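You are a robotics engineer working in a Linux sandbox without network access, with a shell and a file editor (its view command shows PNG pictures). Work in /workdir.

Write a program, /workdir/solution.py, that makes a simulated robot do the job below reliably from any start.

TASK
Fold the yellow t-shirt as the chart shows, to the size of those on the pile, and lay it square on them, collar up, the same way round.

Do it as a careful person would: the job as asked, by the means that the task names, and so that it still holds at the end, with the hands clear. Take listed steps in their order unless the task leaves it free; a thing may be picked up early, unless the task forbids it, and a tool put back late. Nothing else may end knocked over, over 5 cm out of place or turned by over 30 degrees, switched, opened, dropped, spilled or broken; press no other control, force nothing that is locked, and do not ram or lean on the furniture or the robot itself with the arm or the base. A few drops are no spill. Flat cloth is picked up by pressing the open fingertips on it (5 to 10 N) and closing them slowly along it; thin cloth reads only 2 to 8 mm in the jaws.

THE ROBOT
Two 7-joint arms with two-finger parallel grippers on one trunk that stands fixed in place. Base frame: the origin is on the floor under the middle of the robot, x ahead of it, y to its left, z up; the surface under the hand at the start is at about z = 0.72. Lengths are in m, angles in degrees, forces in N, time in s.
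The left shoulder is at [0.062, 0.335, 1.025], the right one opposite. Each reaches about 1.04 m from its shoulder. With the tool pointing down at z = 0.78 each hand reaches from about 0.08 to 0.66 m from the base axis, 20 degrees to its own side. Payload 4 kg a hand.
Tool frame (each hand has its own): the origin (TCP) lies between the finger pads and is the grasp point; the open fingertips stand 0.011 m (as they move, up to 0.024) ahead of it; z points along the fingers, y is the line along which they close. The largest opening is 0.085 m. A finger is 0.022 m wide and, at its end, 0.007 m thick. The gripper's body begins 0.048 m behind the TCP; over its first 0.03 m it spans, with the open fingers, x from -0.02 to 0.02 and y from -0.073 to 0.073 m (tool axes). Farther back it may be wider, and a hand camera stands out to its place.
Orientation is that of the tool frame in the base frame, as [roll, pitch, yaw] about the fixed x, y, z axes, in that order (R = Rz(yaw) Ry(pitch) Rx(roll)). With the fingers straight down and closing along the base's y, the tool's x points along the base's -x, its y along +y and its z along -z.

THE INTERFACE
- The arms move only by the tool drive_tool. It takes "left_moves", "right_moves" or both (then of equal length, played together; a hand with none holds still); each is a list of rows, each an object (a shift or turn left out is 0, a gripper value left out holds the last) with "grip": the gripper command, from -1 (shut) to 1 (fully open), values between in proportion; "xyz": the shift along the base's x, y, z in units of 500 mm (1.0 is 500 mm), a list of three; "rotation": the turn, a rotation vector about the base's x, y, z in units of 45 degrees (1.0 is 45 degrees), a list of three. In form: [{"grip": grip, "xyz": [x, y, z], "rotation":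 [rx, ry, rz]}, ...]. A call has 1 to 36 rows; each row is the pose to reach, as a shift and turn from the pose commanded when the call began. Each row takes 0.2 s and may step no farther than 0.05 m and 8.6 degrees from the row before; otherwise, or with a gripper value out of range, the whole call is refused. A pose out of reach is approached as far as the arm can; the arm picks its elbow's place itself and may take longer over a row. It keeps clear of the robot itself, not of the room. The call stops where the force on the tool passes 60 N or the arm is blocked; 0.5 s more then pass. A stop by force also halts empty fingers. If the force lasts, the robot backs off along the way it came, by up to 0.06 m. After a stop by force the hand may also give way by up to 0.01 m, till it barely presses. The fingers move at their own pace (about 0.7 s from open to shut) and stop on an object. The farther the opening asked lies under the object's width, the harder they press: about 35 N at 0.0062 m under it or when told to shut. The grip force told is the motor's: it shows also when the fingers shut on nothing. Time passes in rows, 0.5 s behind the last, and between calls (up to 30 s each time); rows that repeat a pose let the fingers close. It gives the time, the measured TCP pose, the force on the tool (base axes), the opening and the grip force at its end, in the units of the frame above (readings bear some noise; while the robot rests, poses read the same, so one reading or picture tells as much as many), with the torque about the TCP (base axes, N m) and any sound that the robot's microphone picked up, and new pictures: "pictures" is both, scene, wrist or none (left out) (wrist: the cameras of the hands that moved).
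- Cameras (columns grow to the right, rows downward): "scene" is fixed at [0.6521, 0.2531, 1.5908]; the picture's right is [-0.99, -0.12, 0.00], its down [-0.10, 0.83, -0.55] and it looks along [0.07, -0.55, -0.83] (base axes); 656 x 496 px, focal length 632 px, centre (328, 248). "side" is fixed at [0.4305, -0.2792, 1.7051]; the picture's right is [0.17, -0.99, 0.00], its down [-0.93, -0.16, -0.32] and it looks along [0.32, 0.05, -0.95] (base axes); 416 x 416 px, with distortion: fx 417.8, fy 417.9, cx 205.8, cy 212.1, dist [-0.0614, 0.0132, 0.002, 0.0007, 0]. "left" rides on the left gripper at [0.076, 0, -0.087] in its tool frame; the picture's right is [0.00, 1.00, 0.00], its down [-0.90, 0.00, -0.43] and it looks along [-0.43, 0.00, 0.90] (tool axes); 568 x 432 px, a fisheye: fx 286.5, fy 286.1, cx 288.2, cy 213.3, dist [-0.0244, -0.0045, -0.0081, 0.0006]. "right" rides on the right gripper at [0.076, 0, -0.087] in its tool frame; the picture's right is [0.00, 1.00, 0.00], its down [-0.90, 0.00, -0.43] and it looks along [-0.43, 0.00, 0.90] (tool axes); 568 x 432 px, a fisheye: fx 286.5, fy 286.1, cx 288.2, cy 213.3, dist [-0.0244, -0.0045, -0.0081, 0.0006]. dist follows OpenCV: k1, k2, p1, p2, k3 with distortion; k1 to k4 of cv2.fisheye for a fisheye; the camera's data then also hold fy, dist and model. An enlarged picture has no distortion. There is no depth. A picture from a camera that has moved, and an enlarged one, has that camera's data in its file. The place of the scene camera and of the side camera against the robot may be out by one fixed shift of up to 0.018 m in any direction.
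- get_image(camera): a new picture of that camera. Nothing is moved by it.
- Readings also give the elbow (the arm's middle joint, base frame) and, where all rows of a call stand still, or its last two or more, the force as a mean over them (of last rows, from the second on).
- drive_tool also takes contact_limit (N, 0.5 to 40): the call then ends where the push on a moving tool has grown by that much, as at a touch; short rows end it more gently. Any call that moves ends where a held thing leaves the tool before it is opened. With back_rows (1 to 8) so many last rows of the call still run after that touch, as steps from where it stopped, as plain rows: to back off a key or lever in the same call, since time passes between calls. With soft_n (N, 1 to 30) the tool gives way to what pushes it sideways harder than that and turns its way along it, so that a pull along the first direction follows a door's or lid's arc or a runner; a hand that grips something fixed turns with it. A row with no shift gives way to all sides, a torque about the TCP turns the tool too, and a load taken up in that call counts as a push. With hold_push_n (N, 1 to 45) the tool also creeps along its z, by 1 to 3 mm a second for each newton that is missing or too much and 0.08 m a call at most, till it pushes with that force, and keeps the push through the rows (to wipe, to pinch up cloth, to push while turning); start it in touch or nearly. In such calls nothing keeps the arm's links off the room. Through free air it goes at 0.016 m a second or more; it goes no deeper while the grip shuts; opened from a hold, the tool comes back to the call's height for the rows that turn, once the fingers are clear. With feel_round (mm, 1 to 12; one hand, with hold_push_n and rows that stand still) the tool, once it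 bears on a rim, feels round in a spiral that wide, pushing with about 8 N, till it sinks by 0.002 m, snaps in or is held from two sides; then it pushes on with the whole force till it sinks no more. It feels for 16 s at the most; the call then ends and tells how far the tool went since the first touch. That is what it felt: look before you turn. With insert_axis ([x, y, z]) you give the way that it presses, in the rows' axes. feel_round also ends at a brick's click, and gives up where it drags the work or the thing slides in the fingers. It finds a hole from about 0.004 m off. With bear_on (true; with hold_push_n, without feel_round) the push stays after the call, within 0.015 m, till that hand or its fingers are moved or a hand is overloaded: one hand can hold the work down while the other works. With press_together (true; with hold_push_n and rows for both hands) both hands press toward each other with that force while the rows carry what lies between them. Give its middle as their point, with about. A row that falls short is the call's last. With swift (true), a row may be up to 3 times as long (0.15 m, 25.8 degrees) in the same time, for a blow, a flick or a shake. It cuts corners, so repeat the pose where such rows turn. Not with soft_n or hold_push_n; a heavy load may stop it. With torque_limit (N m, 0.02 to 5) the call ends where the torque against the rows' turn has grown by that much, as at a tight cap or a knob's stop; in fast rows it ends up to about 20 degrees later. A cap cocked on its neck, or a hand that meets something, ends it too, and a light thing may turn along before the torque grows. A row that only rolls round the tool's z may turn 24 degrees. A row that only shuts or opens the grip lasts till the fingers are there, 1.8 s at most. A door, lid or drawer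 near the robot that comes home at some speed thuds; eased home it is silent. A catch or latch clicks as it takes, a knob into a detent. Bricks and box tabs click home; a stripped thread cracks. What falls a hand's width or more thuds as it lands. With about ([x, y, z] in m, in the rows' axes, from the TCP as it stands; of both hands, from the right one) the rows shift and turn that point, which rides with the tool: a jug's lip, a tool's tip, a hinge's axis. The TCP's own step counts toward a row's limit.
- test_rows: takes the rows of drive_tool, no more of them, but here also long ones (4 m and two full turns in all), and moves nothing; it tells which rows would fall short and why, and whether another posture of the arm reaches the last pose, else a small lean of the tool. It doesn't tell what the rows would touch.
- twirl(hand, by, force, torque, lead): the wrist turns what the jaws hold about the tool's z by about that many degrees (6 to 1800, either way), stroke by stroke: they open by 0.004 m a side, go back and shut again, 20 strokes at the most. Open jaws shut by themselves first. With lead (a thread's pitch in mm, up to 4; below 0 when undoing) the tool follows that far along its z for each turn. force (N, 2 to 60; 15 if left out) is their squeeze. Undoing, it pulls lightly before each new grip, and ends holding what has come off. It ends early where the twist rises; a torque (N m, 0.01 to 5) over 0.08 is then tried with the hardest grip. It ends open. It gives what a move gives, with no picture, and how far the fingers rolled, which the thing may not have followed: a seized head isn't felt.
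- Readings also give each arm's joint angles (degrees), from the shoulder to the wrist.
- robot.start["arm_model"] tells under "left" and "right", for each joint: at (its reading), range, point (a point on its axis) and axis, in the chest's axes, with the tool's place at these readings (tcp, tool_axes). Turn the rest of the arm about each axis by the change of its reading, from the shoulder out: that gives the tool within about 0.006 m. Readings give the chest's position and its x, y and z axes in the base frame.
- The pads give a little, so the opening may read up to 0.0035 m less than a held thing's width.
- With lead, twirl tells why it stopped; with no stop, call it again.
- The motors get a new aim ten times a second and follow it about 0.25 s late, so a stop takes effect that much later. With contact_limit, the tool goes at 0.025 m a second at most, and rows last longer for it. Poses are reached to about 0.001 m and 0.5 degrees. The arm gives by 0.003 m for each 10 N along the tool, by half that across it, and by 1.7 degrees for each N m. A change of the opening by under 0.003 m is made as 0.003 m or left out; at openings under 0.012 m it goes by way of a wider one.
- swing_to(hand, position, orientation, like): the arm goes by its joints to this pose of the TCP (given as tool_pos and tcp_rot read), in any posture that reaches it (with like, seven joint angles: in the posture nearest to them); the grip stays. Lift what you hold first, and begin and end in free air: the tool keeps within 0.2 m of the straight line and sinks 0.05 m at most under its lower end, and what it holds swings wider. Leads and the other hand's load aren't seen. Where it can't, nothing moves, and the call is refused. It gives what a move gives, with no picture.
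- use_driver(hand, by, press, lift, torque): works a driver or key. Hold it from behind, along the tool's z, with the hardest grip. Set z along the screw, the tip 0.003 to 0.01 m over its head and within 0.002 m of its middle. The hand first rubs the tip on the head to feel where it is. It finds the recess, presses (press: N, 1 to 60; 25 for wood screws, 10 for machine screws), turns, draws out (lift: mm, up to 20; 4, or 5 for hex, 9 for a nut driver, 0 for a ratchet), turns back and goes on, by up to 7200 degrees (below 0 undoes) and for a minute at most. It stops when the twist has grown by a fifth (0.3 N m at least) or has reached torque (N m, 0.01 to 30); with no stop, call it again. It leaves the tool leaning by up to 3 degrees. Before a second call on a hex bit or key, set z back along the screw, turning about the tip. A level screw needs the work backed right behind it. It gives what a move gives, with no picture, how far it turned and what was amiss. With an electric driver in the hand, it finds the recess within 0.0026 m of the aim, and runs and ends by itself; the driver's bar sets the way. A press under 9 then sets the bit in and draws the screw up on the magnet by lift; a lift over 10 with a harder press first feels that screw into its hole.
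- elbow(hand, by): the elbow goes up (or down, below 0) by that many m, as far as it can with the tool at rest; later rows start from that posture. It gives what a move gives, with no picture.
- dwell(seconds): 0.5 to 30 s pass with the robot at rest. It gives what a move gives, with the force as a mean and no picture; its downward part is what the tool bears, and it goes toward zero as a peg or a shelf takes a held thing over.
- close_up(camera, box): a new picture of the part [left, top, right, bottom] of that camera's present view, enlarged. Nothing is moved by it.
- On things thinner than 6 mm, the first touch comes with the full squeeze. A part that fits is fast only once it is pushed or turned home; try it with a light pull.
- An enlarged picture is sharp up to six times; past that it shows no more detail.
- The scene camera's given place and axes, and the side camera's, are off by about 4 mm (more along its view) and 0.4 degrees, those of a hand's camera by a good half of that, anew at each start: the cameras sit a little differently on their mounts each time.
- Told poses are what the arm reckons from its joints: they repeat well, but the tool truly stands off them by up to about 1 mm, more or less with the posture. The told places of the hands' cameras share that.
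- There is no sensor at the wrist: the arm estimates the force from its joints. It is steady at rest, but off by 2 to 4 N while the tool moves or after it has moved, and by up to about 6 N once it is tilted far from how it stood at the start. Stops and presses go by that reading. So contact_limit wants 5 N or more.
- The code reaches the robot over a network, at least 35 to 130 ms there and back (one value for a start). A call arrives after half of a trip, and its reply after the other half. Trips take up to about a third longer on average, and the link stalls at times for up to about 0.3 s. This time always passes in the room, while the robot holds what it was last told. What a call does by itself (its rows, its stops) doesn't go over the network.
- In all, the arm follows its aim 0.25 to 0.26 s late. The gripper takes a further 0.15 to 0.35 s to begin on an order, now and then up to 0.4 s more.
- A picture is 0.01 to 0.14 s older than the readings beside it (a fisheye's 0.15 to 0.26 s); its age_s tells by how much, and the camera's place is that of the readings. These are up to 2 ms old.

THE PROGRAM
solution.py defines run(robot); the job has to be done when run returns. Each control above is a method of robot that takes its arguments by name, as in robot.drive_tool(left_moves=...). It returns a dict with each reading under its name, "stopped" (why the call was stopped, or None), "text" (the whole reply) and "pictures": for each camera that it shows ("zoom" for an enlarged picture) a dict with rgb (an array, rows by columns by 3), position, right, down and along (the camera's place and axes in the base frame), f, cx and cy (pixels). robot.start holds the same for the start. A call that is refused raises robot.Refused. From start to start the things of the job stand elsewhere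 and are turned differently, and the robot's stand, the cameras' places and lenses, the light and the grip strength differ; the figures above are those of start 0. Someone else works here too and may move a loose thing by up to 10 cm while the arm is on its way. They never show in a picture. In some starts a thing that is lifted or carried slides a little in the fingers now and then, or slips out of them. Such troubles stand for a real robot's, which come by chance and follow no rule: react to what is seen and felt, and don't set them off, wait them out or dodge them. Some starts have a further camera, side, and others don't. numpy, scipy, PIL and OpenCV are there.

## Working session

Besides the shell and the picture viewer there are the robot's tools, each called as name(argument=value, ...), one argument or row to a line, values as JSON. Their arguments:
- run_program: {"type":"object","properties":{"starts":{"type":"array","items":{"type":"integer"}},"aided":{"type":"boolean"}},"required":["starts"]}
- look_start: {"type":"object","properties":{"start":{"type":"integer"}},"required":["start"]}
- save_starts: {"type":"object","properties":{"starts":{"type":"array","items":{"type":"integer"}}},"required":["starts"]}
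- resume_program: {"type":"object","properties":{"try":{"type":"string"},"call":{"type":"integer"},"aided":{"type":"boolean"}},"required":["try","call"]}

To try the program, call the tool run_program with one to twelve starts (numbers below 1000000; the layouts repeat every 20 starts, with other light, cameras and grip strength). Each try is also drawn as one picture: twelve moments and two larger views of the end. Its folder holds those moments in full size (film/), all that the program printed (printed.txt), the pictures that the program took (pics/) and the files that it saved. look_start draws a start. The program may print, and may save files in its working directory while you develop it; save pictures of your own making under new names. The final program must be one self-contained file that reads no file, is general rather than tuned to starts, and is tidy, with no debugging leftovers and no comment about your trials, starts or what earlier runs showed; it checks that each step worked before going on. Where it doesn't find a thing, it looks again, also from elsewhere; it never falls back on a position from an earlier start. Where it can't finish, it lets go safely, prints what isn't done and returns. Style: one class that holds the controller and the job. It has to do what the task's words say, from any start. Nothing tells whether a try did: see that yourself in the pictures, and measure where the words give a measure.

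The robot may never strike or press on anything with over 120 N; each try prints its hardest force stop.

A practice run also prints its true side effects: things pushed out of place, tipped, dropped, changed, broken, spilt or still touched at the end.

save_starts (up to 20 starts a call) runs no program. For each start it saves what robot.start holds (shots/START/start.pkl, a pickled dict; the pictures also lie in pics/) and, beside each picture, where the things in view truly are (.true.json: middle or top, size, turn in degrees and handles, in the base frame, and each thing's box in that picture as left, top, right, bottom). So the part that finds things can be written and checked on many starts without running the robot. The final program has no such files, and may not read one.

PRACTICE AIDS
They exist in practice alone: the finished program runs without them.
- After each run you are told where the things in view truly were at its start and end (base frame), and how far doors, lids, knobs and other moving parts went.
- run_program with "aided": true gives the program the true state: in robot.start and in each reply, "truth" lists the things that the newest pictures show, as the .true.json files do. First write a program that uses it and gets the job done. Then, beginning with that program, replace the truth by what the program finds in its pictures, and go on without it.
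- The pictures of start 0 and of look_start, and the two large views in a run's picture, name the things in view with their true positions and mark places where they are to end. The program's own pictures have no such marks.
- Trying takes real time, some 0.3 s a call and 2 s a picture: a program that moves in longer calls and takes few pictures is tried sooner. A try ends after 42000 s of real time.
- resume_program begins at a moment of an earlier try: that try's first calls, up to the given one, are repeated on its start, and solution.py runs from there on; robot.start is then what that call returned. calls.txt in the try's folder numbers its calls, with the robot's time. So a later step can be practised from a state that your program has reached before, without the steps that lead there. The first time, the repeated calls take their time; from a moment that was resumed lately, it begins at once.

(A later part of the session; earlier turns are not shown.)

```bash
cd /workdir; ls; ls runs | tail -40; wc -l src/*.py dev/*.py
```

```text
dev
pics
runs
shots
solution.py
src
start0
007_start7
007_start87
008_start0
008_start1
008_start2
008_start3
008_start4
008_start5
008_start6
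008_start7
008_start8
008_start9
009_start1
009_start11
009_start12
009_start13
009_start14
009_start15
009_start16
009_start18
009_start19
009_start2
009_start3
009_start9
010_start0
010_start1
010_start11
010_start12
010_start14
010_start18
010_start19
010_start2
011_start0
011_start1
011_start11
011_start12
011_start14
011_start18
011_start19
011_start7
  156 src/00_head.py
  212 src/10_vision.py
   59 src/20_motion.py
   52 src/30_survey.py
  132 src/40_spread.py
   72 src/50_fold.py
  104 dev/base.py
   18 dev/cam.py
   24 dev/devlog.py
   20 dev/e1.py
   40 dev/e2.py
  133 dev/e3.py
   23 dev/e4.py
   43 dev/e5.py
   85 dev/e6.py
   26 dev/kin.py
   19 dev/lib.py
   13 dev/mont.py
   22 dev/seq.py
    9 dev/short.py
   48 dev/stub.py
   11 dev/t_survey.py
 1321 total
```

```bash
cd /workdir; cat src/00_head.py src/10_vision.py
```

```text
"""Spread a crumpled t-shirt, fold it as the chart shows and lay it on the pile."""
import math
from collections import namedtuple

import cv2
import numpy as np
from scipy import ndimage, optimize
from scipy.spatial.transform import Rotation

TABLE_Z = 0.72
HANDS = ("left", "right")
SIDE = {"left": 1, "right": -1}
OTHER = {"left": "right", "right": "left"}
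SHOULDER = {"left": np.array([0.06, 0.33, 1.025]), "right": np.array([0.06, -0.33, 1.025])}
UPPER_ARM, FOREARM, WRIST_TO_TCP = 0.4208, 0.3143, 0.3094
CAMERA_ON_TOOL = np.array([0.076, 0.0, -0.087])
CAMERA_TILT = 25.4
WIDE = 0.085
UP = np.array([0.0, 0.0, 1.0])

PILE_SIZE = (0.229, 0.189)
PILE_HEIGHT = 0.041
# The left half of a folded shirt's outline, as (toward the collar, to the left) from its middle.
FOLDED = np.array([(-0.112, 0), (-0.108, 0.083), (0.092, 0.093), (0.101, 0.065), (0.114, 0.048), (0.102, 0)])
SHIRT_LENGTH = 0.447
SHIRT_HALF = 0.155
SLEEVE_HALF = 0.22
HANG_HEIGHT = 0.48
# The left half of the flat shirt's body, as (from the hem, from the middle): hem, armpit, shoulder, collar.
BODY = np.array([(0, 0), (0, SHIRT_HALF), (0.262, SHIRT_HALF), (0.398, 0.13), (0.432, 0.055), (SHIRT_LENGTH, 0.045), (0.436, 0)])

# A hand's pose: the point between its fingertips, its orientation, its opening,
# and the longest step of a row on the way there.
Pose = namedtuple("Pose", "tip rot width step", defaults=(0.045,))


# The table seen from straight above, as masks on a grid whose cell [i, j] lies at origin + res * (i, j).
View = namedtuple("View", "origin res seen table cloth ink light")


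class Setback(Exception):
    """A step did not work; the shirt has to be looked at afresh."""


def unit(v):
    v = np.asarray(v, float)
    return v / np.linalg.norm(v)


def along(angle):
    return np.array([math.cos(math.radians(angle)), math.sin(math.radians(angle))])


def angle_of(v):
    return math.degrees(math.atan2(v[1], v[0]))


def wrap(angle):
    return (angle + 180) % 360 - 180


def left_of(v):
    return np.array([-v[1], v[0]])


def place(frame, s, t=0.0):
    """The point s ahead and t to the left in a frame (x, y, heading)."""
    ahead = along(frame[2])
    return np.asarray(frame[:2]) + np.multiply.outer(s, ahead) + np.multiply.outer(t, left_of(ahead))


def local(frame, points):
    """Points as (ahead, left) in a frame."""
    ahead = along(frame[2])
    return (np.asarray(points) - frame[:2]) @ np.column_stack([ahead, left_of(ahead)])


def above(xy, height):
    return np.array([xy[0], xy[1], TABLE_Z + height])


def lean(heading, tilt=0.0, roll=0.0):
    """Fingers down, then leaning out toward the heading; unrolled, the camera faces that way too."""
    return Rotation.from_euler("ZYX", [heading, -tilt, 180], degrees=True) * Rotation.from_euler("z", roll, degrees=True)


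def tilt_of(pose):
    return math.degrees(math.acos(np.clip(-pose.rot.apply(UP)[2], -1, 1)))


def finger_lead(width):
    """How far the fingertips stand ahead of the TCP at this opening."""
    return float(np.interp(width, [0, 0.02, 0.04, 0.06, WIDE], [0.0239, 0.0237, 0.0225, 0.0188, 0.011]))


def tcp_of(pose):
    return pose.tip - pose.rot.apply(UP) * finger_lead(pose.width)


def shifted(pose, by, **changes):
    return pose._replace(tip=pose.tip + by, **changes)


def blend(a, b, f):
    turn = Rotation.from_rotvec((b.rot * a.rot.inv()).as_rotvec() * f)
    return Pose(a.tip + (b.tip - a.tip) * f, turn * a.rot, a.width + (b.width - a.width) * f)


def bearing(hand, point):
    return angle_of(np.asarray(point)[:2] - SHOULDER[hand][:2])


def arm_posture(hand, tip, heading, tilt):
    """The distance from shoulder to wrist, and how far the wrist bends down when the elbow is up."""
    t = math.radians(tilt)
    fingers = np.append(along(heading) * math.sin(t), -math.cos(t))
    wrist = tip - fingers * (WRIST_TO_TCP + finger_lead(0)) - SHOULDER[hand]
    span = np.linalg.norm(wrist)
    opening = np.clip((FOREARM ** 2 + span ** 2 - UPPER_ARM ** 2) / (2 * FOREARM * span), -1, 1)
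    forearm = math.asin(wrist[2] / span) - math.acos(opening)
    return span, math.degrees(forearm - math.atan2(fingers[2], fingers[:2] @ unit(wrist[:2])))


def tilt_for(hand, tip, heading, wish=0, most=100):
    """The tilt nearest to the wish at which the hand gets to this point, or None."""
    farthest = np.interp(tip[2] - TABLE_Z, [0.1, 0.3], [0.70, 0.715])
    for tilt in sorted(range(-30, most + 1, 2), key=lambda t: abs(t - wish)):
        span, bend = arm_posture(hand, tip, heading, tilt)
        if 0.3 <= span <= farthest and (bend > 18 or span > farthest - 0.02):
            return tilt
    return None


def resting(xy, height, rot, width, step=0.045):
    """The pose that has the fingers' lowest corner this high, and their middle over xy."""
    drop = np.abs(rot.as_matrix()[2, :2]) @ [0.011, width / 2 + 0.007]
    return Pose(above(xy, height + drop), rot, width, step)


def reach(hand, xy, height, heading, tilt=0, most=60, roll=0, width=0.0, step=0.045):
    """A pose over xy within the arm's reach, as near to the heading and the tilt as can be."""
    outward = wrap(bearing(hand, xy) - heading)
    for turned in np.linspace(0, outward, 2 + int(abs(outward) / 4)):
        found = tilt_for(hand, above(xy, height), heading + turned, tilt, most)
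        if found is not None:
            return resting(xy, height, lean(heading + turned, found, roll + (turned if roll else 0)), width, step)
    raise Setback(f"the {hand} hand does not reach {np.round(xy, 2)}")


def gripper_points(pose):
    """Points on the outside of a gripper with its camera."""
    back = np.arange(0, 0.15, 0.012)
    half = np.interp(back, [0, 0.04, 0.065, 0.10, 0.15], [pose.width / 2 + 0.007, pose.width / 2 + 0.025, 0.072, 0.072, 0.045])
    thick = np.interp(back, [0.05, 0.07, 0.10, 0.12], [0.012, 0.022, 0.022, 0.045])
    points = [np.column_stack([x * thick, y * half, -back]) for x in (-1, 1) for y in (-1, -0.5, 0, 0.5, 1)]
    return pose.tip + pose.rot.apply(np.vstack([*points, [(0.10, y, -0.10) for y in (-0.03, 0, 0.03)]]))


# ---- pictures ----

def project(picture, points):
    """Where points fall in a hand's picture (column, row), and whether they show there clear of the fingers."""
    offset = points - picture["position"]
    x, y, z = (offset @ picture[axis] for axis in ("right", "down", "along"))
    if picture.get("model") == "fisheye":
        radius = np.hypot(x, y) + 1e-9
        theta = np.arctan2(radius, z)
        scale = theta * np.polyval([*picture["dist"][::-1], 1], theta ** 2) / radius
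        shown = theta < 0.95
    else:
        scale = 1 / np.maximum(z, 0.01)
        shown = z > 0.01
    column = picture["f"] * x * scale + picture["cx"]
    row = picture.get("fy", picture["f"]) * y * scale + picture["cy"]
    rows, columns = picture["rgb"].shape[:2]
    shown &= (column > 1) & (column < columns - 2) & (row > 1) & (row < rows - 2)
    shown &= (y < 0.125 * z) | ((np.abs(x) < 0.30 * z) & (y < 0.38 * z))
    return column, row, shown


def top_view(picture, centre, half, res, height=0.002):
    """Sort what a picture shows on the plane at this height into table, yellow cloth and the blue of a print."""
    origin = np.asarray(centre, float) - half
    steps = np.arange(round(2 * half / res) + 1) * res
    x, y = np.meshgrid(origin[0] + steps, origin[1] + steps, indexing="ij")
    column, row, seen = project(picture, np.dstack([x, y, np.full_like(x, TABLE_Z + height)]))
    rgb = cv2.GaussianBlur(picture["rgb"].astype(np.float32), (0, 0), 0.9)
    rgb = cv2.remap(rgb, column.astype(np.float32), row.astype(np.float32), cv2.INTER_LINEAR)
    if not seen.any():
        return View(origin, res, seen, seen, seen, seen, rgb[..., 0])
    blueness = np.log((rgb[..., 2] + 4) / (rgb[..., 0] + 4))
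    light = rgb[..., 0] / np.percentile(rgb[..., 0][seen], 70)
    bluest = np.sort(blueness[seen & (light > 0.45)])
    level = bluest[max(len(bluest) // 2, len(bluest) - round(0.08 / res ** 2))]
    return View(origin, res, seen, seen & (np.abs(blueness - level) < 0.10) & (light > 0.3),
                seen & (blueness < level - 0.58), seen & (blueness > level + 0.22), light)


def disc(radius):
    size = 2 * max(1, round(radius)) + 1
    return cv2.getStructuringElement(cv2.MORPH_ELLIPSE, (size, size))


def morph(mask, operation, radius):
    return cv2.morphologyEx(mask.astype(np.uint8), operation, disc(radius)) > 0


def cells_of(view, mask):
    return view.origin + view.res * np.argwhere(mask)


def sample(view, image, points):
    index = np.moveaxis((np.asarray(points) - view.origin) / view.res, -1, 0)
    return ndimage.map_coordinates(image.astype(np.float32), index.reshape(2, -1), order=1).reshape(index.shape[1:])


def hull_mask(view, points):
    corners = cv2.convexHull(np.round(16 * (points - view.origin) / view.res).astype(np.int32)[:, ::-1].copy())
    return cv2.fillConvexPoly(np.zeros(view.seen.shape, np.uint8), corners, 1, shift=4) > 0


def largest(mask):
    labels, count = ndimage.label(mask)
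    return labels == 1 + np.argmax(np.bincount(labels.ravel())[1:]) if count else mask


def rectangle(frame, length, width):
    return place(frame, np.array([1, 1, -1, -1]) * length / 2, np.array([1, -1, -1, 1]) * width / 2)


def best_frame(cost, guess):
    simplex = guess + np.vstack([np.zeros(3), np.diag([0.01, 0.01, 5])])
    return optimize.minimize(cost, guess, method="Nelder-Mead", options={"initial_simplex": simplex, "xatol": 1e-3, "fatol": 1e-4}).x


def outline(half, spacing=0.008):
    """Points along the outline that has this left half, and the outward direction at each."""
    corners = np.vstack([half, half[-2::-1] * (1, -1)])
    points, normals = [], []
    for a, b in zip(corners, corners[1:]):
        count = math.ceil(np.linalg.norm(b - a) / spacing)
        points += [a + (b - a) * (k + 0.5) / count for k in range(count)]
        normals += [left_of(unit(b - a))] * count
    return np.array(points), np.array(normals)


def find_pile(picture, centre, half, res):
    """The frame (middle, heading of the collar) of the printed thing that has a folded shirt's outline, and its fit."""
    view = top_view(picture, centre, half, res, PILE_HEIGHT - 0.011)
    solid = ndimage.binary_fill_holes(view.cloth | view.ink)
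    blurred = cv2.GaussianBlur(solid.astype(np.float32), (0, 0), 0.005 / res)
    points, normals = outline(FOLDED)
    camera = picture["position"]

    def fit(frame):
        edge, outward = place(frame, *points.T), place((0, 0, frame[2]), *normals.T)
        foot = (camera[:2] - edge) * 0.02 / (camera[2] - TABLE_Z)
        edge += foot * ((foot * outward).sum(1) > 0)[:, None]
        return np.mean(sample(view, blurred, edge - 0.007 * outward) - sample(view, blurred, edge + 0.007 * outward))

    best = (None, 0.0)
    prints, count = ndimage.label(morph(view.ink & morph(solid, cv2.MORPH_ERODE, 0.02 / res), cv2.MORPH_DILATE, 0.012 / res))
    for label in range(1, count + 1):
        spot = cells_of(view, prints == label).mean(0)
        guess = max((np.append(place((*spot, heading), s, t), heading) for heading in range(-180, 180, 10)
                     for s in (0.045, 0.06) for t in (-0.02, -0.005)), key=fit)
        frame = best_frame(lambda frame: -fit(frame), guess)
        if fit(frame) > best[1]:
            best = (frame, fit(frame))
    return best


def pile_mask(view, picture, pile):
    """The cells of a view of the table that the pile covers or hides."""
    corners = rectangle(pile, PILE_SIZE[0] + 0.02, PILE_SIZE[1] + 0.02)
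    camera = picture["position"]
    spread = (camera[2] - TABLE_Z) / (camera[2] - TABLE_Z - PILE_HEIGHT)
    return hull_mask(view, np.vstack([corners, camera[:2] + (corners - camera[:2]) * spread]))


def front_edge(view, top, beside):
    """The table's edge toward the robot, as a frame on it that heads into the table."""
    points = cells_of(view, top & morph(beside, cv2.MORPH_DILATE, 1.5))
    points = points[np.linalg.norm(points, axis=1) < 0.9]
    best = np.zeros(len(points), bool)
    for heading in np.arange(-80, 80, 0.5):
        depth = points @ along(heading)
        counts, bins = np.histogram(depth, np.arange(0.0, 0.8, 0.008))
        near = np.abs(depth - bins[np.argmax(counts)] - 0.004) < 0.008
        if near.sum() > best.sum():
            best = near
    if best.sum() * view.res < 0.3:
        return None
    middle = points[best].mean(0)
    normal = np.linalg.svd(points[best] - middle, full_matrices=False)[2][1]
    return np.append(middle, angle_of(normal * np.sign(normal @ middle)))


def plan_lane(view, blocked, edge, pile, shirt):
    """Where to spread the shirt: the frame of its near end, and how far out from there both hands can hold it up."""
    room = ndimage.distance_transform_edt(~blocked) * view.res - ndimage.distance_transform_edt(blocked) * view.res
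    near = np.stack(np.meshgrid(np.arange(0.3, 0.8, 0.005), np.arange(-0.7, 0.7, 0.005)), -1).reshape(-1, 2)
    near = near[np.abs(local(edge, near)[:, 0] - 0.07) < 0.12]
    beside = (*pile[:2], edge[2])
    near = near[local(beside, near)[:, 1] * local(beside, shirt)[1] > 0]
    s, t = (grid.ravel() for grid in np.meshgrid(np.linspace(0, SHIRT_LENGTH, 12), np.linspace(-1, 1, 7)))
    t = t * np.interp(s, [0.0, 0.18, 0.36, SHIRT_LENGTH], [SHIRT_HALF, SLEEVE_HALF, SLEEVE_HALF, 0.1])
    best = (-np.inf,)
    for heading in range(-44, 41, 4):
        length, inside, farthest, askew = SHIRT_LENGTH + 0.05, np.inf, 0, 0
        for hand in HANDS:
            corner = near + place((0, 0, heading), 0, SIDE[hand] * 0.15)
            inside = np.minimum(inside, local(edge, corner)[:, 0])
            ahead, aside = local((*SHOULDER[hand][:2], heading), corner).T
            length = np.minimum(length, np.sqrt(np.maximum(1.035 ** 2 - aside ** 2, 0)) - ahead)
            farthest = np.maximum(farthest, np.hypot(ahead + 0.25, aside))
            askew = np.maximum(askew, np.abs(np.arctan2(aside, ahead + 0.2)))
        clear = sample(view, room, near[:, None] + place((0, 0, heading), s, t)).min(1)
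        margins = np.array([length - SHIRT_LENGTH, clear - 0.01, inside + 0.01, 0.96 - farthest])
        score = (np.minimum(margins.min(0), 0.012) + 0.2 * np.minimum(margins, [[0.05], [0.06], [0.03], [0.10]]).sum(0)
                 - 0.03 * inside - 0.03 * askew ** 2)
        i = np.argmax(score)
        if score[i] > best[0]:
            best = (score[i], np.append(near[i], heading), length[i], margins[:, i])
    return best[1:]


def widest_pair(points):
    """The two points of an outline that lie farthest apart."""
    hull = cv2.convexHull(points.astype(np.float32))[:, 0].astype(float)
    i, j = np.unravel_index(np.argmax(np.linalg.norm(hull[:, None] - hull, axis=2)), (len(hull),) * 2)
    return hull[i], hull[j]


def corner_toward(points, heading, inset):
    """A place on the cloth, just inside its outermost point in this direction."""
    depth = points @ along(heading)
    tip = points[np.argmax(depth)]
    inward = points[np.linalg.norm(points - tip, axis=1) < 0.04].mean(0) - tip
    return tip + unit(inward) * inset


def outermost(points, s, side):
    """How far to this side points (s, t) reach at this station."""
    near = np.abs(points[:, 0] - s) < 0.006
    return (side * points[near, 1]).max() if near.any() else 0.0


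def fit_shirt(view, mask, heading):
    """The frame (middle of the hem, heading of the collar) of a spread shirt, and how far its outline is off."""
    distance = (ndimage.distance_transform_edt(~mask) - ndimage.distance_transform_edt(mask)) * view.res
    sides, across = np.linspace(0.05, 0.22, 9), np.linspace(-0.12, 0.12, 17)
    s = np.concatenate([sides, sides, np.interp(np.abs(across), BODY[:2:-1, 1], BODY[:2:-1, 0])])
    t = np.concatenate([np.full(9, SHIRT_HALF), np.full(9, -SHIRT_HALF), across])

    def offsets(frame):
        return sample(view, distance, place(frame, s, t))

    def cost(frame):
        return np.log1p((offsets(frame) / 0.006) ** 2).mean()

    points = cells_of(view, mask)
    guesses = []
    for turned in heading + np.arange(-40, 41, 5):
        frame = (*points.mean(0), turned)
        guesses.append(np.append(place(frame, local(frame, points)[:, 0].max() - SHIRT_LENGTH), turned))
    frame = best_frame(cost, min(guesses, key=cost))
    return frame, offsets(frame)
```

```bash
cd /workdir; cat src/20_motion.py src/30_survey.py src/40_spread.py
```

```text
class ShirtFolder:
    def __init__(self, robot):
        self.robot = robot
        self.reply = robot.start
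        self.aim = {hand: self.measured(hand, WIDE) for hand in HANDS}

    # ---- moving the arms ----

    def measured(self, hand, width):
        rot = Rotation.from_euler("xyz", self.reply[hand + "_tcp_rot"], degrees=True)
        return Pose(np.array(self.reply[hand + "_tool_pos"]) + rot.apply(UP) * finger_lead(width), rot, width)

    def drive(self, rows, **options):
        """Send rows of poses; True if they all ran and the hands got to the last."""
        moves = {}
        for hand, poses in rows.items():
            start = self.aim[hand]
            moves[hand + "_moves"] = [
                {"grip": float(np.clip(2 * pose.width / WIDE - 1, -1, 1)),
                 "xyz": ((tcp_of(pose) - tcp_of(start)) / 0.5).tolist(),
                 "rotation": ((pose.rot * start.rot.inv()).as_rotvec() / (math.pi / 4)).tolist()}
                for pose in poses]
        self.reply = self.robot.drive_tool(**moves, **options)
        arrived = not self.reply["stopped"]
        for hand, poses in rows.items():
            got = self.measured(hand, poses[-1].width)
            arrived &= np.linalg.norm(got.tip - poses[-1].tip) < 0.025
            arrived &= (got.rot * poses[-1].rot.inv()).magnitude() < 0.15
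        for hand, poses in rows.items():
            self.aim[hand] = poses[-1] if arrived else self.measured(hand, poses[-1].width)
        return bool(arrived)

    def move(self, paths, **options):
        """Take the hands through their poses in step with each other."""
        rows = {hand: [] for hand in paths}
        last = {hand: self.aim[hand] for hand in paths}
        for i in range(max(len(path) for path in paths.values())):
            goal = {hand: path[min(i, len(path) - 1)] for hand, path in paths.items()}
            count = 1
            for hand in paths:
                a, b = last[hand], goal[hand]
                turn = (b.rot * a.rot.inv()).magnitude()
                sway = 0.024 * turn + 1.6 * abs(finger_lead(b.width) - finger_lead(a.width))
                way = np.linalg.norm(b.tip - a.tip)
                count = max(count, math.ceil(max(way / b.step, (way + sway) / 0.049, turn / 0.145) - 1e-6))
            for hand in paths:
                rows[hand] += [blend(last[hand], goal[hand], (k + 1) / count) for k in range(count)]
            last = goal
        total = len(next(iter(rows.values())))
        return all(self.drive({hand: poses[i:i + 36] for hand, poses in rows.items()}, **options)
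                   for i in range(0, total, 36))

    @staticmethod
    def camera_pose(position, heading, pitch):
        """The pose that puts a hand's camera here, looking pitch degrees up from straight down."""
        rot = lean(heading, pitch + CAMERA_TILT)
        return Pose(np.array(position) - rot.apply(CAMERA_ON_TOOL - UP * finger_lead(WIDE)), rot, WIDE)

    def go(self, paths, **options):
        if not self.move(paths, **options):
            raise Setback(self.reply["stopped"] or "an arm fell short")

    def swing(self, hand, pose):
        """Go to a pose in free air with the elbow up, where it is clear of the walls and of the other arm."""
        like = [-SIDE[hand] * bearing(hand, pose.tip), 15, 0, 85, 0, 55, 0]
        try:
            self.reply = self.robot.swing_to(hand=hand, position=tcp_of(pose._replace(width=self.aim[hand].width)).tolist(),
                                             orientation=pose.rot.as_euler("xyz", degrees=True).tolist(), like=like)
        except self.robot.Refused:
            return False
        self.aim[hand] = self.measured(hand, self.aim[hand].width)
        return not self.reply["stopped"]

    def picture(self, hand):
        return self.robot.get_image(camera=hand)["pictures"][hand]

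    # ---- finding the table, the pile and the shirt ----

    def survey(self):
        bearings = {hand: bearing(hand, self.aim[hand].tip) for hand in HANDS}

        def lookout(hand, reach, pitch):
            return self.camera_pose(above(SHOULDER[hand][:2] + reach * along(bearings[hand]), 0.50), bearings[hand], pitch)

        for hand in HANDS:
            self.swing(hand, lookout(hand, 0.50, 0))
        pictures = [self.picture(hand) for hand in HANDS]
        self.go({hand: [lookout(hand, 0.58, 20)] for hand in HANDS})
        pictures += [self.picture(hand) for hand in HANDS]
        self.map_table(pictures)

    def map_table(self, pictures):
        centre, half, res = (0.6, 0.0), 0.95, 0.004
        self.pile, fit = max((find_pile(p, centre, half, res) for p in pictures), key=lambda f: f[1])
        views = [top_view(picture, centre, half, res) for picture in pictures]
        view = views[0]
        table = largest(morph(np.any([v.table for v in views], 0), cv2.MORPH_OPEN, 5))
        cloth = np.any([v.cloth | v.ink for v in views], 0)
        beside = morph(np.any([v.seen & ~v.table for v in views], 0) & ~table & ~cloth, cv2.MORPH_OPEN, 4)
        self.edge = front_edge(view, table, beside)
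        inward = local(self.edge, cells_of(view, view.seen | True))[:, 0].reshape(table.shape)
        labels, _ = ndimage.label(cloth & (inward > -0.05))
        on_table = np.isin(labels, labels[morph(table, cv2.MORPH_DILATE, 3) & (labels > 0)])
        pile = hull_mask(view, rectangle(self.pile, PILE_SIZE[0] + 0.01, PILE_SIZE[1] + 0.01))
        blocked = morph((inward > 0.03) & ~table & ~on_table, cv2.MORPH_OPEN, 5) | pile
        shirt = largest(morph(on_table & ~np.any([pile_mask(view, p, self.pile) for p in pictures], 0), cv2.MORPH_OPEN, 2))
        self.shirt_at = cells_of(view, shirt).mean(0)
        self.lane, self.lane_length, margins = plan_lane(view, blocked, self.edge, self.pile, self.shirt_at)
        return view, table, blocked, shirt, margins, fit

    def parked(self, hand, busy):
        """A pose of waiting, well to its own side of the place where the other hand is busy."""
        aside = max(local(self.edge, busy)[1] + SIDE[hand] * 0.45, local(self.edge, self.pile[:2])[1] - 0.38)
        aside -= local(self.edge, SHOULDER[hand][:2])[1]
        heading = self.edge[2] + math.degrees(math.asin(np.clip(aside / 0.54, -0.95, 0.95)))
        heading = SIDE[hand] * np.clip(SIDE[hand] * heading, -25, 60)
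        return Pose(above(SHOULDER[hand][:2] + 0.54 * along(heading), 0.32), lean(heading, 10), WIDE)

    def clear_of_table(self, hand):
        pose = self.aim[hand]
        return pose._replace(tip=above(pose.tip, max(0.10, pose.tip[2] - TABLE_Z)), step=0.045)

    def clear_of_pile(self, pose):
        points = gripper_points(pose)
        over = (np.abs(local(self.pile, points[:, :2])) < np.array(PILE_SIZE) / 2 + 0.012).all(1)
        return not (over & (points[:, 2] < TABLE_Z + PILE_HEIGHT + 0.006)).any()

    def nearest_hand(self, *spots):
        return min(HANDS, key=lambda hand: max(np.linalg.norm(spot[:2] - SHOULDER[hand][:2]) for spot in spots))

    def look_from(self, hand, xy, height, heading, pitch):
        other = OTHER[hand]
        self.go({hand: [self.clear_of_table(hand), self.camera_pose(above(xy, height), heading, pitch)],
                 other: [self.clear_of_table(other), self.parked(other, xy)]})
        return self.picture(hand)

    def see_shirt(self, middle, height=0.54, thick=0.004):
        """The table round this place from above, and which of it the shirt covers."""
        xy = middle - 0.26 * height * along(self.lane[2])
        picture = self.look_from(self.nearest_hand(middle), xy, height, self.lane[2], -3)
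        view = top_view(picture, middle, 0.45, 0.002, thick)
        shirt = (view.cloth | view.ink) & ~pile_mask(view, picture, self.pile)
        return view, ndimage.binary_fill_holes(largest(morph(shirt, cv2.MORPH_OPEN, 2)))

    # ---- taking hold of cloth and letting go ----

    def holds(self, hand):
        return self.reply[hand + "_grip_width"] > 0.0012

    def grip_at(self, hand, spot, heading, tilt, inward, width=0.04):
        """A pose of the open fingers on the cloth that keeps the gripper off the pile."""
        for shift in np.arange(0, 0.09, 0.01):
            for turned in (0, 12, -12, 24, -24, 36, -36):
                try:
                    pose = reach(hand, spot + shift * inward, 0.0005, heading + turned, tilt, 58, width=width)
                except Setback:
                    continue
                if self.clear_of_pile(pose):
                    return pose
        raise Setback(f"the {hand} hand has no room to pinch the cloth")

    def pinch(self, grips, slide=(0, 0), strokes=4):
        """Set the open fingertips on the cloth at these poses and close them along it, their middle sliding so far."""
        paths = {hand: [self.clear_of_table(hand), shifted(pose, UP * 0.09), shifted(pose, UP * 0.045), shifted(pose, UP * 0.03)]
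                 for hand, pose in grips.items()}
        for hand in set(HANDS) - set(grips):
            paths[hand] = [self.clear_of_table(hand), self.parked(hand, grips[OTHER[hand]].tip[:2])]
        self.go(paths)
        rows = {}
        for hand, pose in grips.items():
            self.aim[hand] = self.measured(hand, pose.width)
            height = pose.tip[2] - resting(pose.tip, 0, pose.rot, pose.width).tip[2]
            across = np.cross(pose.rot.apply([0, 1, 0]), UP)[:2] * 0.0015
            rows[hand] = [shifted(pose, UP * 0.01), shifted(pose, UP * 0.003), pose]
            for k in range(1, strokes + 3):
                shut = min(1, k / strokes)
                rows[hand].append(resting(pose.tip[:2] + np.multiply(slide, shut) + across * (k % 2), height,
                                          pose.rot, pose.width * (1 - shut)))
        self.go(rows)
        if not all(self.holds(hand) for hand in grips):
            raise Setback("the fingers shut on nothing")

    @staticmethod
    def letting_go(pose, away):
        """Poses that open the fingers a little and draw them off the cloth in this direction."""
        height = pose.tip[2] - resting(pose.tip, 0, pose.rot, pose.width).tip[2]
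        return [resting(pose.tip[:2] + away * back, height + rise, pose.rot, 0.028)
                for back, rise in ((0.002, 0), (0.004, 0), (0.006, 0), (0.022, 0.001), (0.04, 0.004), (0.047, 0.04))]

    def let_go(self):
        """Lower whatever the hands hold into the lane and open them."""
        for hand in HANDS:
            self.aim[hand] = self.measured(hand, self.aim[hand].width)
        high = [hand for hand in HANDS if self.holds(hand) and self.aim[hand].width == 0 and self.aim[hand].tip[2] > TABLE_Z + 0.08]
        if high:
            hands = [hand for hand in HANDS if self.aim[hand].width == 0]
            self.move({hand: [self.pair(0.3, 0.3, 0.11, 35)[hand], self.pair(0.06, 0.05, 0.11, 25)[hand]] for hand in hands})
        self.move({hand: [shifted(self.aim[hand], UP * rise, width=0.04) for rise in (0.004, 0.008, 0.012, 0.016, 0.05)]
                   for hand in HANDS})

    # ---- spreading the shirt ----

    def pair(self, s, height, half, tilt, roll=0, step=0.045):
        """Poses of both hands side by side in the lane."""
        return {hand: reach(hand, place(self.lane, s, SIDE[hand] * half), height, self.lane[2] - SIDE[hand] * 20,
                            tilt, 100, SIDE[hand] * roll, step=step) for hand in HANDS}

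    def go_pairs(self, *pairs, **options):
        return self.go({hand: [pair[hand] for pair in pairs] for hand in HANDS}, **options)

    def take_corners(self, a, b, toe_in=20):
        """Pinch the cloth at two places, the left one with the left hand."""
        spots = dict(zip(HANDS, sorted((a, b), key=lambda spot: -local(self.lane, spot)[1])))
        heading = self.lane[2] + np.clip(wrap(angle_of(spots["left"] - spots["right"]) - 90 - self.lane[2]), -20, 20)
        self.pinch({hand: self.grip_at(hand, spot, heading - SIDE[hand] * toe_in, 25 if np.linalg.norm(a - b) < 0.18 else 10,
                                       unit(spots[OTHER[hand]] - spot)) for hand, spot in spots.items()})

    def hold_up(self, widest, roll=0):
        """Lift the shirt clear of the table and draw it taut between the hands; gives half their distance."""
        left, right = (self.aim[hand].tip[:2] for hand in HANDS)
        s = local(self.lane, (left + right) / 2)[0]
        half = min(max(0.06, np.linalg.norm(left - right) / 2 - 0.008), widest - 0.01)
        self.go_pairs({hand: shifted(self.aim[hand], UP * 0.06, step=0.03) for hand in HANDS},
                      self.pair((s + 0.25) / 2, 0.25, half, 30, roll / 2), self.pair(0.25, HANG_HEIGHT, half, 45, roll),
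                      self.pair(0.25, HANG_HEIGHT + 0.002, half, 45, roll))
        self.move({hand: [pose] for hand, pose in self.pair(0.25, HANG_HEIGHT, widest, 45, roll).items()}, contact_limit=5)
        if not all(self.holds(hand) for hand in HANDS):
            raise Setback("the cloth slipped from the fingers")
        return np.linalg.norm(self.aim["left"].tip - self.aim["right"].tip) / 2 - 0.008

    def lay_down(self, half, end, roll=0, drop=0.015):
        """Draw the hanging shirt toward the robot onto the table, till the held end is at this place of the lane."""
        for far in np.arange(min(self.lane_length, end + SHIRT_LENGTH + 0.08), 0.2, -0.01):
            try:
                way = [self.pair(far, HANG_HEIGHT, half, 45, roll), self.pair(far - 0.02, HANG_HEIGHT - 0.04, half, 45, roll),
                       self.pair((far + end) / 2, 0.23, half, 35, roll)]
                break
            except Setback:
                continue
        way += [self.pair(end + 0.04, drop + 0.03, half, 30, roll), self.pair(end, drop, half, 30, roll, step=0.02)]
        self.go({hand: [pair[hand] for pair in way] + self.letting_go(way[-1][hand], -along(self.lane[2])) for hand in HANDS})
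```

```bash
cd /workdir; cat src/50_fold.py dev/devlog.py dev/e6.py
```

```text
    # ---- folding ----

    def carry_over(self, hand, goal, rise, lie, heading, tilt=0, roll=0):
        """Take the pinched edge in an arch to the goal, let it go and stroke it down."""
        start = self.aim[hand].tip[:2]
        count = max(7, math.ceil(np.linalg.norm(goal - start) / 0.022))
        most = 80 if roll else 50
        first, last = tilt_of(self.aim[hand]), tilt_of(reach(hand, goal + unit(goal - start) * 0.05, lie + 0.05, heading, tilt, most))
        way = [reach(hand, start + (goal - start) * (1 - math.cos(a)) / 2, lie * a / math.pi + rise * math.sin(a), heading,
                     first + (last - first) * a / math.pi, most, roll) for a in np.linspace(0, math.pi, count + 1)[1:]]
        self.go({hand: way})
        if not self.holds(hand):
            raise Setback("the cloth slipped from the fingers")
        self.go({hand: self.letting_go(way[-1], unit(goal - start))})

    def fold_edge(self, frame, s, side, edge, crease, hidden=0.0, bite=0.024):
        """Fold the cloth that reaches out to this edge over a crease that runs along the shirt."""
        inward = -side * left_of(along(frame[2]))
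        spot = place(frame, s, side * (edge - bite + 0.02))
        flap = edge - bite + hidden - crease
        goal = place(frame, s, side * (crease - flap + 0.006))
        hand = self.nearest_hand(spot, goal)
        self.pinch({hand: self.grip_at(hand, spot, frame[2], 0, inward)}, slide=inward * 0.016)
        self.carry_over(hand, goal, 0.8 * flap, 0.012, frame[2])

    def take_end(self, hand, frame, s, thick, bite, roll, width):
        """Pinch the end of the cloth that lies at s, one finger on the table before it and one on top."""
        tilt = math.degrees(math.asin(thick / width))
        middle = place(frame, s + bite - width / 2 * math.cos(math.radians(tilt)))
        pose = reach(hand, middle, 0.0, frame[2], tilt, 60, roll, width)
        self.pinch({hand: pose}, slide=place(frame, s + bite - 0.004) - middle, strokes=6)

    def fold_hem(self, frame, hem, top, bite=0.028, thick=0.005):
        hand = self.nearest_hand(place(frame, top))
        roll = -90 * SIDE[hand]
        self.take_end(hand, frame, hem, thick, bite, roll, 0.045)
        crease = top - PILE_SIZE[0]
        flap = crease - hem - bite
        self.carry_over(hand, place(frame, crease + flap - 0.01), 0.8 * flap, 0.022, frame[2], 10, roll)

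    def turn_onto_pile(self, frame, end, length, bite=0.035, thick=0.014, beyond=0.0):
        hand = self.nearest_hand(place(frame, end), place(self.pile, 0.1))
        roll = -90 * SIDE[hand]
        self.take_end(hand, frame, end, thick, bite, roll, 0.06)
        hang = length - bite
        top = PILE_HEIGHT + hang + 0.03
        middle = place(frame, end + bite + hang / 2)
        far, near = PILE_SIZE[0] / 2 + beyond, -length / 2 + bite

        def over_pile(s, height, tilt, step=0.03):
            return reach(hand, place(self.pile, s), PILE_HEIGHT + height, self.pile[2], tilt, 80, -roll, step=step)

        way = [reach(hand, place(frame, end + bite + 0.01), 0.04, frame[2], 10, 80, roll, step=0.02),
               reach(hand, middle, hang * 0.8, frame[2], 10, 80, roll, step=0.03),
               reach(hand, middle, top, frame[2], 10, 80, roll, step=0.03)]
        goal = place(self.pile, far)
        for f in (0.25, 0.5, 0.75):
            way.append(reach(hand, middle + (goal - middle) * f, top, frame[2] + wrap(self.pile[2] - frame[2]) * f, 10, 80,
                             roll * (1 - 2 * f) + 1e-6))
        self.go({hand: way + [over_pile(far, hang + 0.03, 20)], OTHER[hand]: [self.parked(OTHER[hand], goal if hand == "left" else middle)]})
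        if not self.holds(hand):
            raise Setback("the cloth slipped from the fingers")
        self.hanging()
        way = [over_pile(far, hang + 0.003, 20), over_pile((far + near) / 2, hang * 0.58, 35),
               over_pile(near + 0.03, 0.05, 45), over_pile(near, 0.012, 45, step=0.015)]
        self.go({hand: way + self.letting_go(way[-1], -along(self.pile[2]))})

    def see_pile(self):
        hand = self.nearest_hand(self.pile)
        heading = bearing(hand, self.pile)
        return self.look_from(hand, self.pile[:2] - 0.09 * along(heading), 0.42, heading, 0)


# ---------------- dev ----------------
import builtins,time,os,re,pickle
LOG=open('log.txt','w')
def log(*a): builtins.print(*a,file=LOG,flush=True)
def start_no(): return int(re.search(r'start(\d+)',os.getcwd()).group(1))
def r3(a): return '('+','.join(('%.3f'%x).replace('0.','.',1) if abs(x)<1 else '%.3f'%x for x in np.ravel(a))+')'
def r0(a): return '('+','.join('%.0f'%x for x in np.ravel(a))+')'
_drive=ShirtFolder.drive
def drive(self,rows,**o):
    import inspect
    t0=time.time(); ok=_drive(self,rows,**o); r=self.reply
    who=[f.function for f in inspect.stack()[1:6] if f.function not in('move','<genexpr>','go','drive','go_pairs')][0]
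    log('%s %dr %.0fs t=%.0f'%(who,len(next(iter(rows.values()))),time.time()-t0,r['clock']),*['%s%s F%s w%.1f J%s e%.2f'%(h[0].upper(),r3(self.measured(h,rows[h][-1].width).tip),r0(r[h+'_ft_force']),r[h+'_grip_width']*1000,r0(r[h+'_joint angles']),r[h+'_elbow'][1]) for h in rows])
    if not ok: log('  !!',[r3(p[-1].tip) for p in rows.values()],r['stopped'],'|',' '.join(l for l in r['text'].split('\n') if not l.startswith(('left_','right_','chest','clock','truth')))[:500])
    return ok
ShirtFolder.drive=drive

_swing=ShirtFolder.swing
def swing(self,hand,pose):
    t0=time.time(); ok=_swing(self,hand,pose); r=self.reply
    log('swing %.0fs t=%.0f'%(time.time()-t0,r['clock']),hand,ok,r0(r[hand+'_joint angles']),r3(r[hand+'_elbow']),'' if ok else r['text'][-300:]); return ok
ShirtFolder.swing=swing

# layout: hem toe-in, roll, drop, order, sleeve spot, hem bite, pile overshoot
VAR={19:(40,120,0.015,'sh','mid',0.028,0.0),18:(40,90,0.05,'hs','mid',0.028,0.02),11:(20,0,0.07,'sh','tip',0.035,0.0),12:(40,120,0.05,'hs','tip',0.035,0.02),
     0:(40,90,0.015,'hs','mid',0.022,0.0),1:(20,0,0.04,'sh','mid',0.028,0.02),7:(20,120,0.015,'sh','tip',0.028,-0.015),14:(40,90,0.03,'hs','mid',0.035,0.0)}
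def truth(d,tag):
    T=[t for t in d.truth if 'lies_open' in t]
    if T:
        T=T[0]; log('TRUTH',tag,'open',T['lies_open'],'top',T['top_z'],'own',[r3(local(d.lane,p[:2])) for p in T['own_corners']],'neck',r3(local(d.lane,T['neck'][:2])) if 'neck' in T else None)
NOTES=[]
def picture(self,hand):
    o=self.robot.get_image(camera=hand); self.truth=o.get('truth',[]); self.cam=hand; return o['pictures'][hand]
ShirtFolder.picture=picture
def hanging(self):
    self.robot.get_image(camera='scene')
ShirtFolder.hanging=hanging
_pinch=ShirtFolder.pinch
def pinch(self,grips,**k):
    if NOTES: NOTES[-1]['spots']+=[g.tip[:2] for g in grips.values()]; pickle.dump((self.lane,self.pile,NOTES),open('notes.pkl','wb'))
    return _pinch(self,grips,**k)
ShirtFolder.pinch=pinch
def see(d,tag,middle=None,height=0.54,thick=0.004):
    view,m=d.see_shirt(place(d.lane,0.21) if middle is None else middle,height,thick); truth(d,tag)
    d.robot.close_up(camera=d.cam,box=[149,0,429,280]); NOTES.append(dict(tag=tag,spots=[])); pickle.dump((d.lane,d.pile,NOTES),open('notes.pkl','wb'))
    return view,m
def spread(d,toe,roll,drop):
    L=d.lane; view,m=see(d,'heap',d.shirt_at,0.45,0.01); st='H'; cycles=0
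    while cycles<7:
        cycles+=1; pts=cells_of(view,m); P=local(L,pts); ink=cells_of(view,view.ink&morph(m,cv2.MORPH_DILATE,1))
        try:
            if st=='H':
                a,b=widest_pair(pts); h=angle_of(a-b); a,b=corner_toward(pts,h,0.018),corner_toward(pts,h+180,0.018)
                d.take_corners(a,b); d.lay_down(d.hold_up(0.2),0.04); nxt='N'
            elif st in('N','S'):
                if st=='N':
                    q=pts[P[:,0]<P[:,0].min()+0.20]; a=corner_toward(q,L[2]+85,0.012); b=corner_toward(pts,L[2]-130,0.012)
                else:
                    q=pts[P[:,0]>P[:,0].max()-0.20]; a=corner_toward(q,L[2]+70,0.012); b=corner_toward(q,L[2]-70,0.012)
                d.take_corners(a,b); half=d.hold_up(0.24); log('HALF %.3f'%half); d.lay_down(half,-0.07); nxt='F'
            else:
                q=pts[P[:,0]>P[:,0].max()-0.17]; a,b=[corner_toward(q,L[2]+k*45,0.010) for k in(1,-1)]
                d.take_corners(a,b,toe); half=d.hold_up(0.17,roll); log('HALF %.3f'%half); d.lay_down(half,0.02,roll,drop); nxt='S'
        except Setback as e:
            log('SETBACK',e); d.let_go(); nxt=st
        view,m=see(d,st)
        if m.sum()*view.res**2<0.05: nxt='H'
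        if st=='F' and nxt=='S':
            fr,o=fit_shirt(view,m,L[2]); rms=np.sqrt(np.mean(o**2)); log('FIT',r3(local(L,fr[:2])),fr[2]-L[2],'rms %.4f'%rms)
            if rms<0.007 or cycles>=5: return view,m,fr
        st=nxt
    raise Setback('not spread')
def sides(d,view,m,fr,order,where):
    for side in(-1,1):
        for what in order:
            P=local(fr,cells_of(view,m)); 
            for attempt in range(2):
                try:
                    if what=='h':
                        s=P[(side*P[:,1]>0.11),0].min()+0.022; e=outermost(P,s+0.01,side); log('HEMCORNER',side,s,e); d.fold_edge(fr,s,side,e,0.082)
                    else:
                        Q=P[(P[:,0]>0.22)]; e=(side*Q[:,1]).max(); band=Q[side*Q[:,1]>e-0.025]
                        s=(band[:,0].min()+band[:,0].max())/2 if where=='mid' else band[:,0].max()-0.018; e=outermost(P,s,side); log('SLEEVE',side,s,e)
                        d.fold_edge(fr,s,side,e,0.09,hidden=max(0,min(0.015,0.24-e)))
                    ok=True
                except Setback as x: log('SETBACK',x); d.let_go(); ok=False
                view,m=see(d,'%s%+d'%(what,side),thick=0.007); P=local(fr,cells_of(view,m))
                log('EDGES',[r0([1000*outermost(P,s,k) for s in np.arange(0.03,0.42,0.04)]) for k in(1,-1)])
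                if ok: break
    return view,m
def strip_frame(view,m,fr):
    P=local(fr,cells_of(view,m)); S=np.arange(P[:,0].min()+0.03,P[:,0].max()-0.05,0.01); mid=np.array([(outermost(P,s,1)-outermost(P,s,-1))/2 for s in S])
    k,c=np.polyfit(S,mid,1); f=np.append(place(fr,0,c),fr[2]+math.degrees(math.atan(k))); P=local(f,cells_of(view,m))
    return f,P[np.abs(P[:,1])<0.012,0].min(),P[np.abs(P[:,1])<0.06,0].max()
def trial(robot):
    toe,roll,drop,order,where,bite,beyond=VAR[start_no()%20]
    d=ShirtFolder(robot); d.survey(); log('PILE',r3(d.pile),'EDGE',r3(d.edge),'LANE',r3(d.lane),d.lane_length,'SHIRT',r3(d.shirt_at))
    view,m,fr=spread(d,toe,roll,drop)
    view,m=sides(d,view,m,fr,order,where)
    f,hem,top=strip_frame(view,m,fr); log('STRIP',r3(f),hem,top); d.fold_hem(f,hem,top,bite)
    view,m=see(d,'hem',thick=0.012); f,end,top=strip_frame(view,m,f); log('PACKET',r3(f),end,top)
    p,fit=find_pile(d.see_pile(),d.pile[:2],0.25,0.002); log('PILE',r3(p),fit); d.pile=p
    d.turn_onto_pile(f,end,top-end,beyond=beyond); d.see_pile(); truth(d,'end'); robot.close_up(camera=d.cam,box=[174,40,404,270]); NOTES.append(dict(tag='end',spots=[])); pickle.dump((d.lane,d.pile,NOTES),open('notes.pkl','wb'))
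def run(robot):
    try: trial(robot)
    except Exception:
        import traceback; log(traceback.format_exc()); print('EXC')
```

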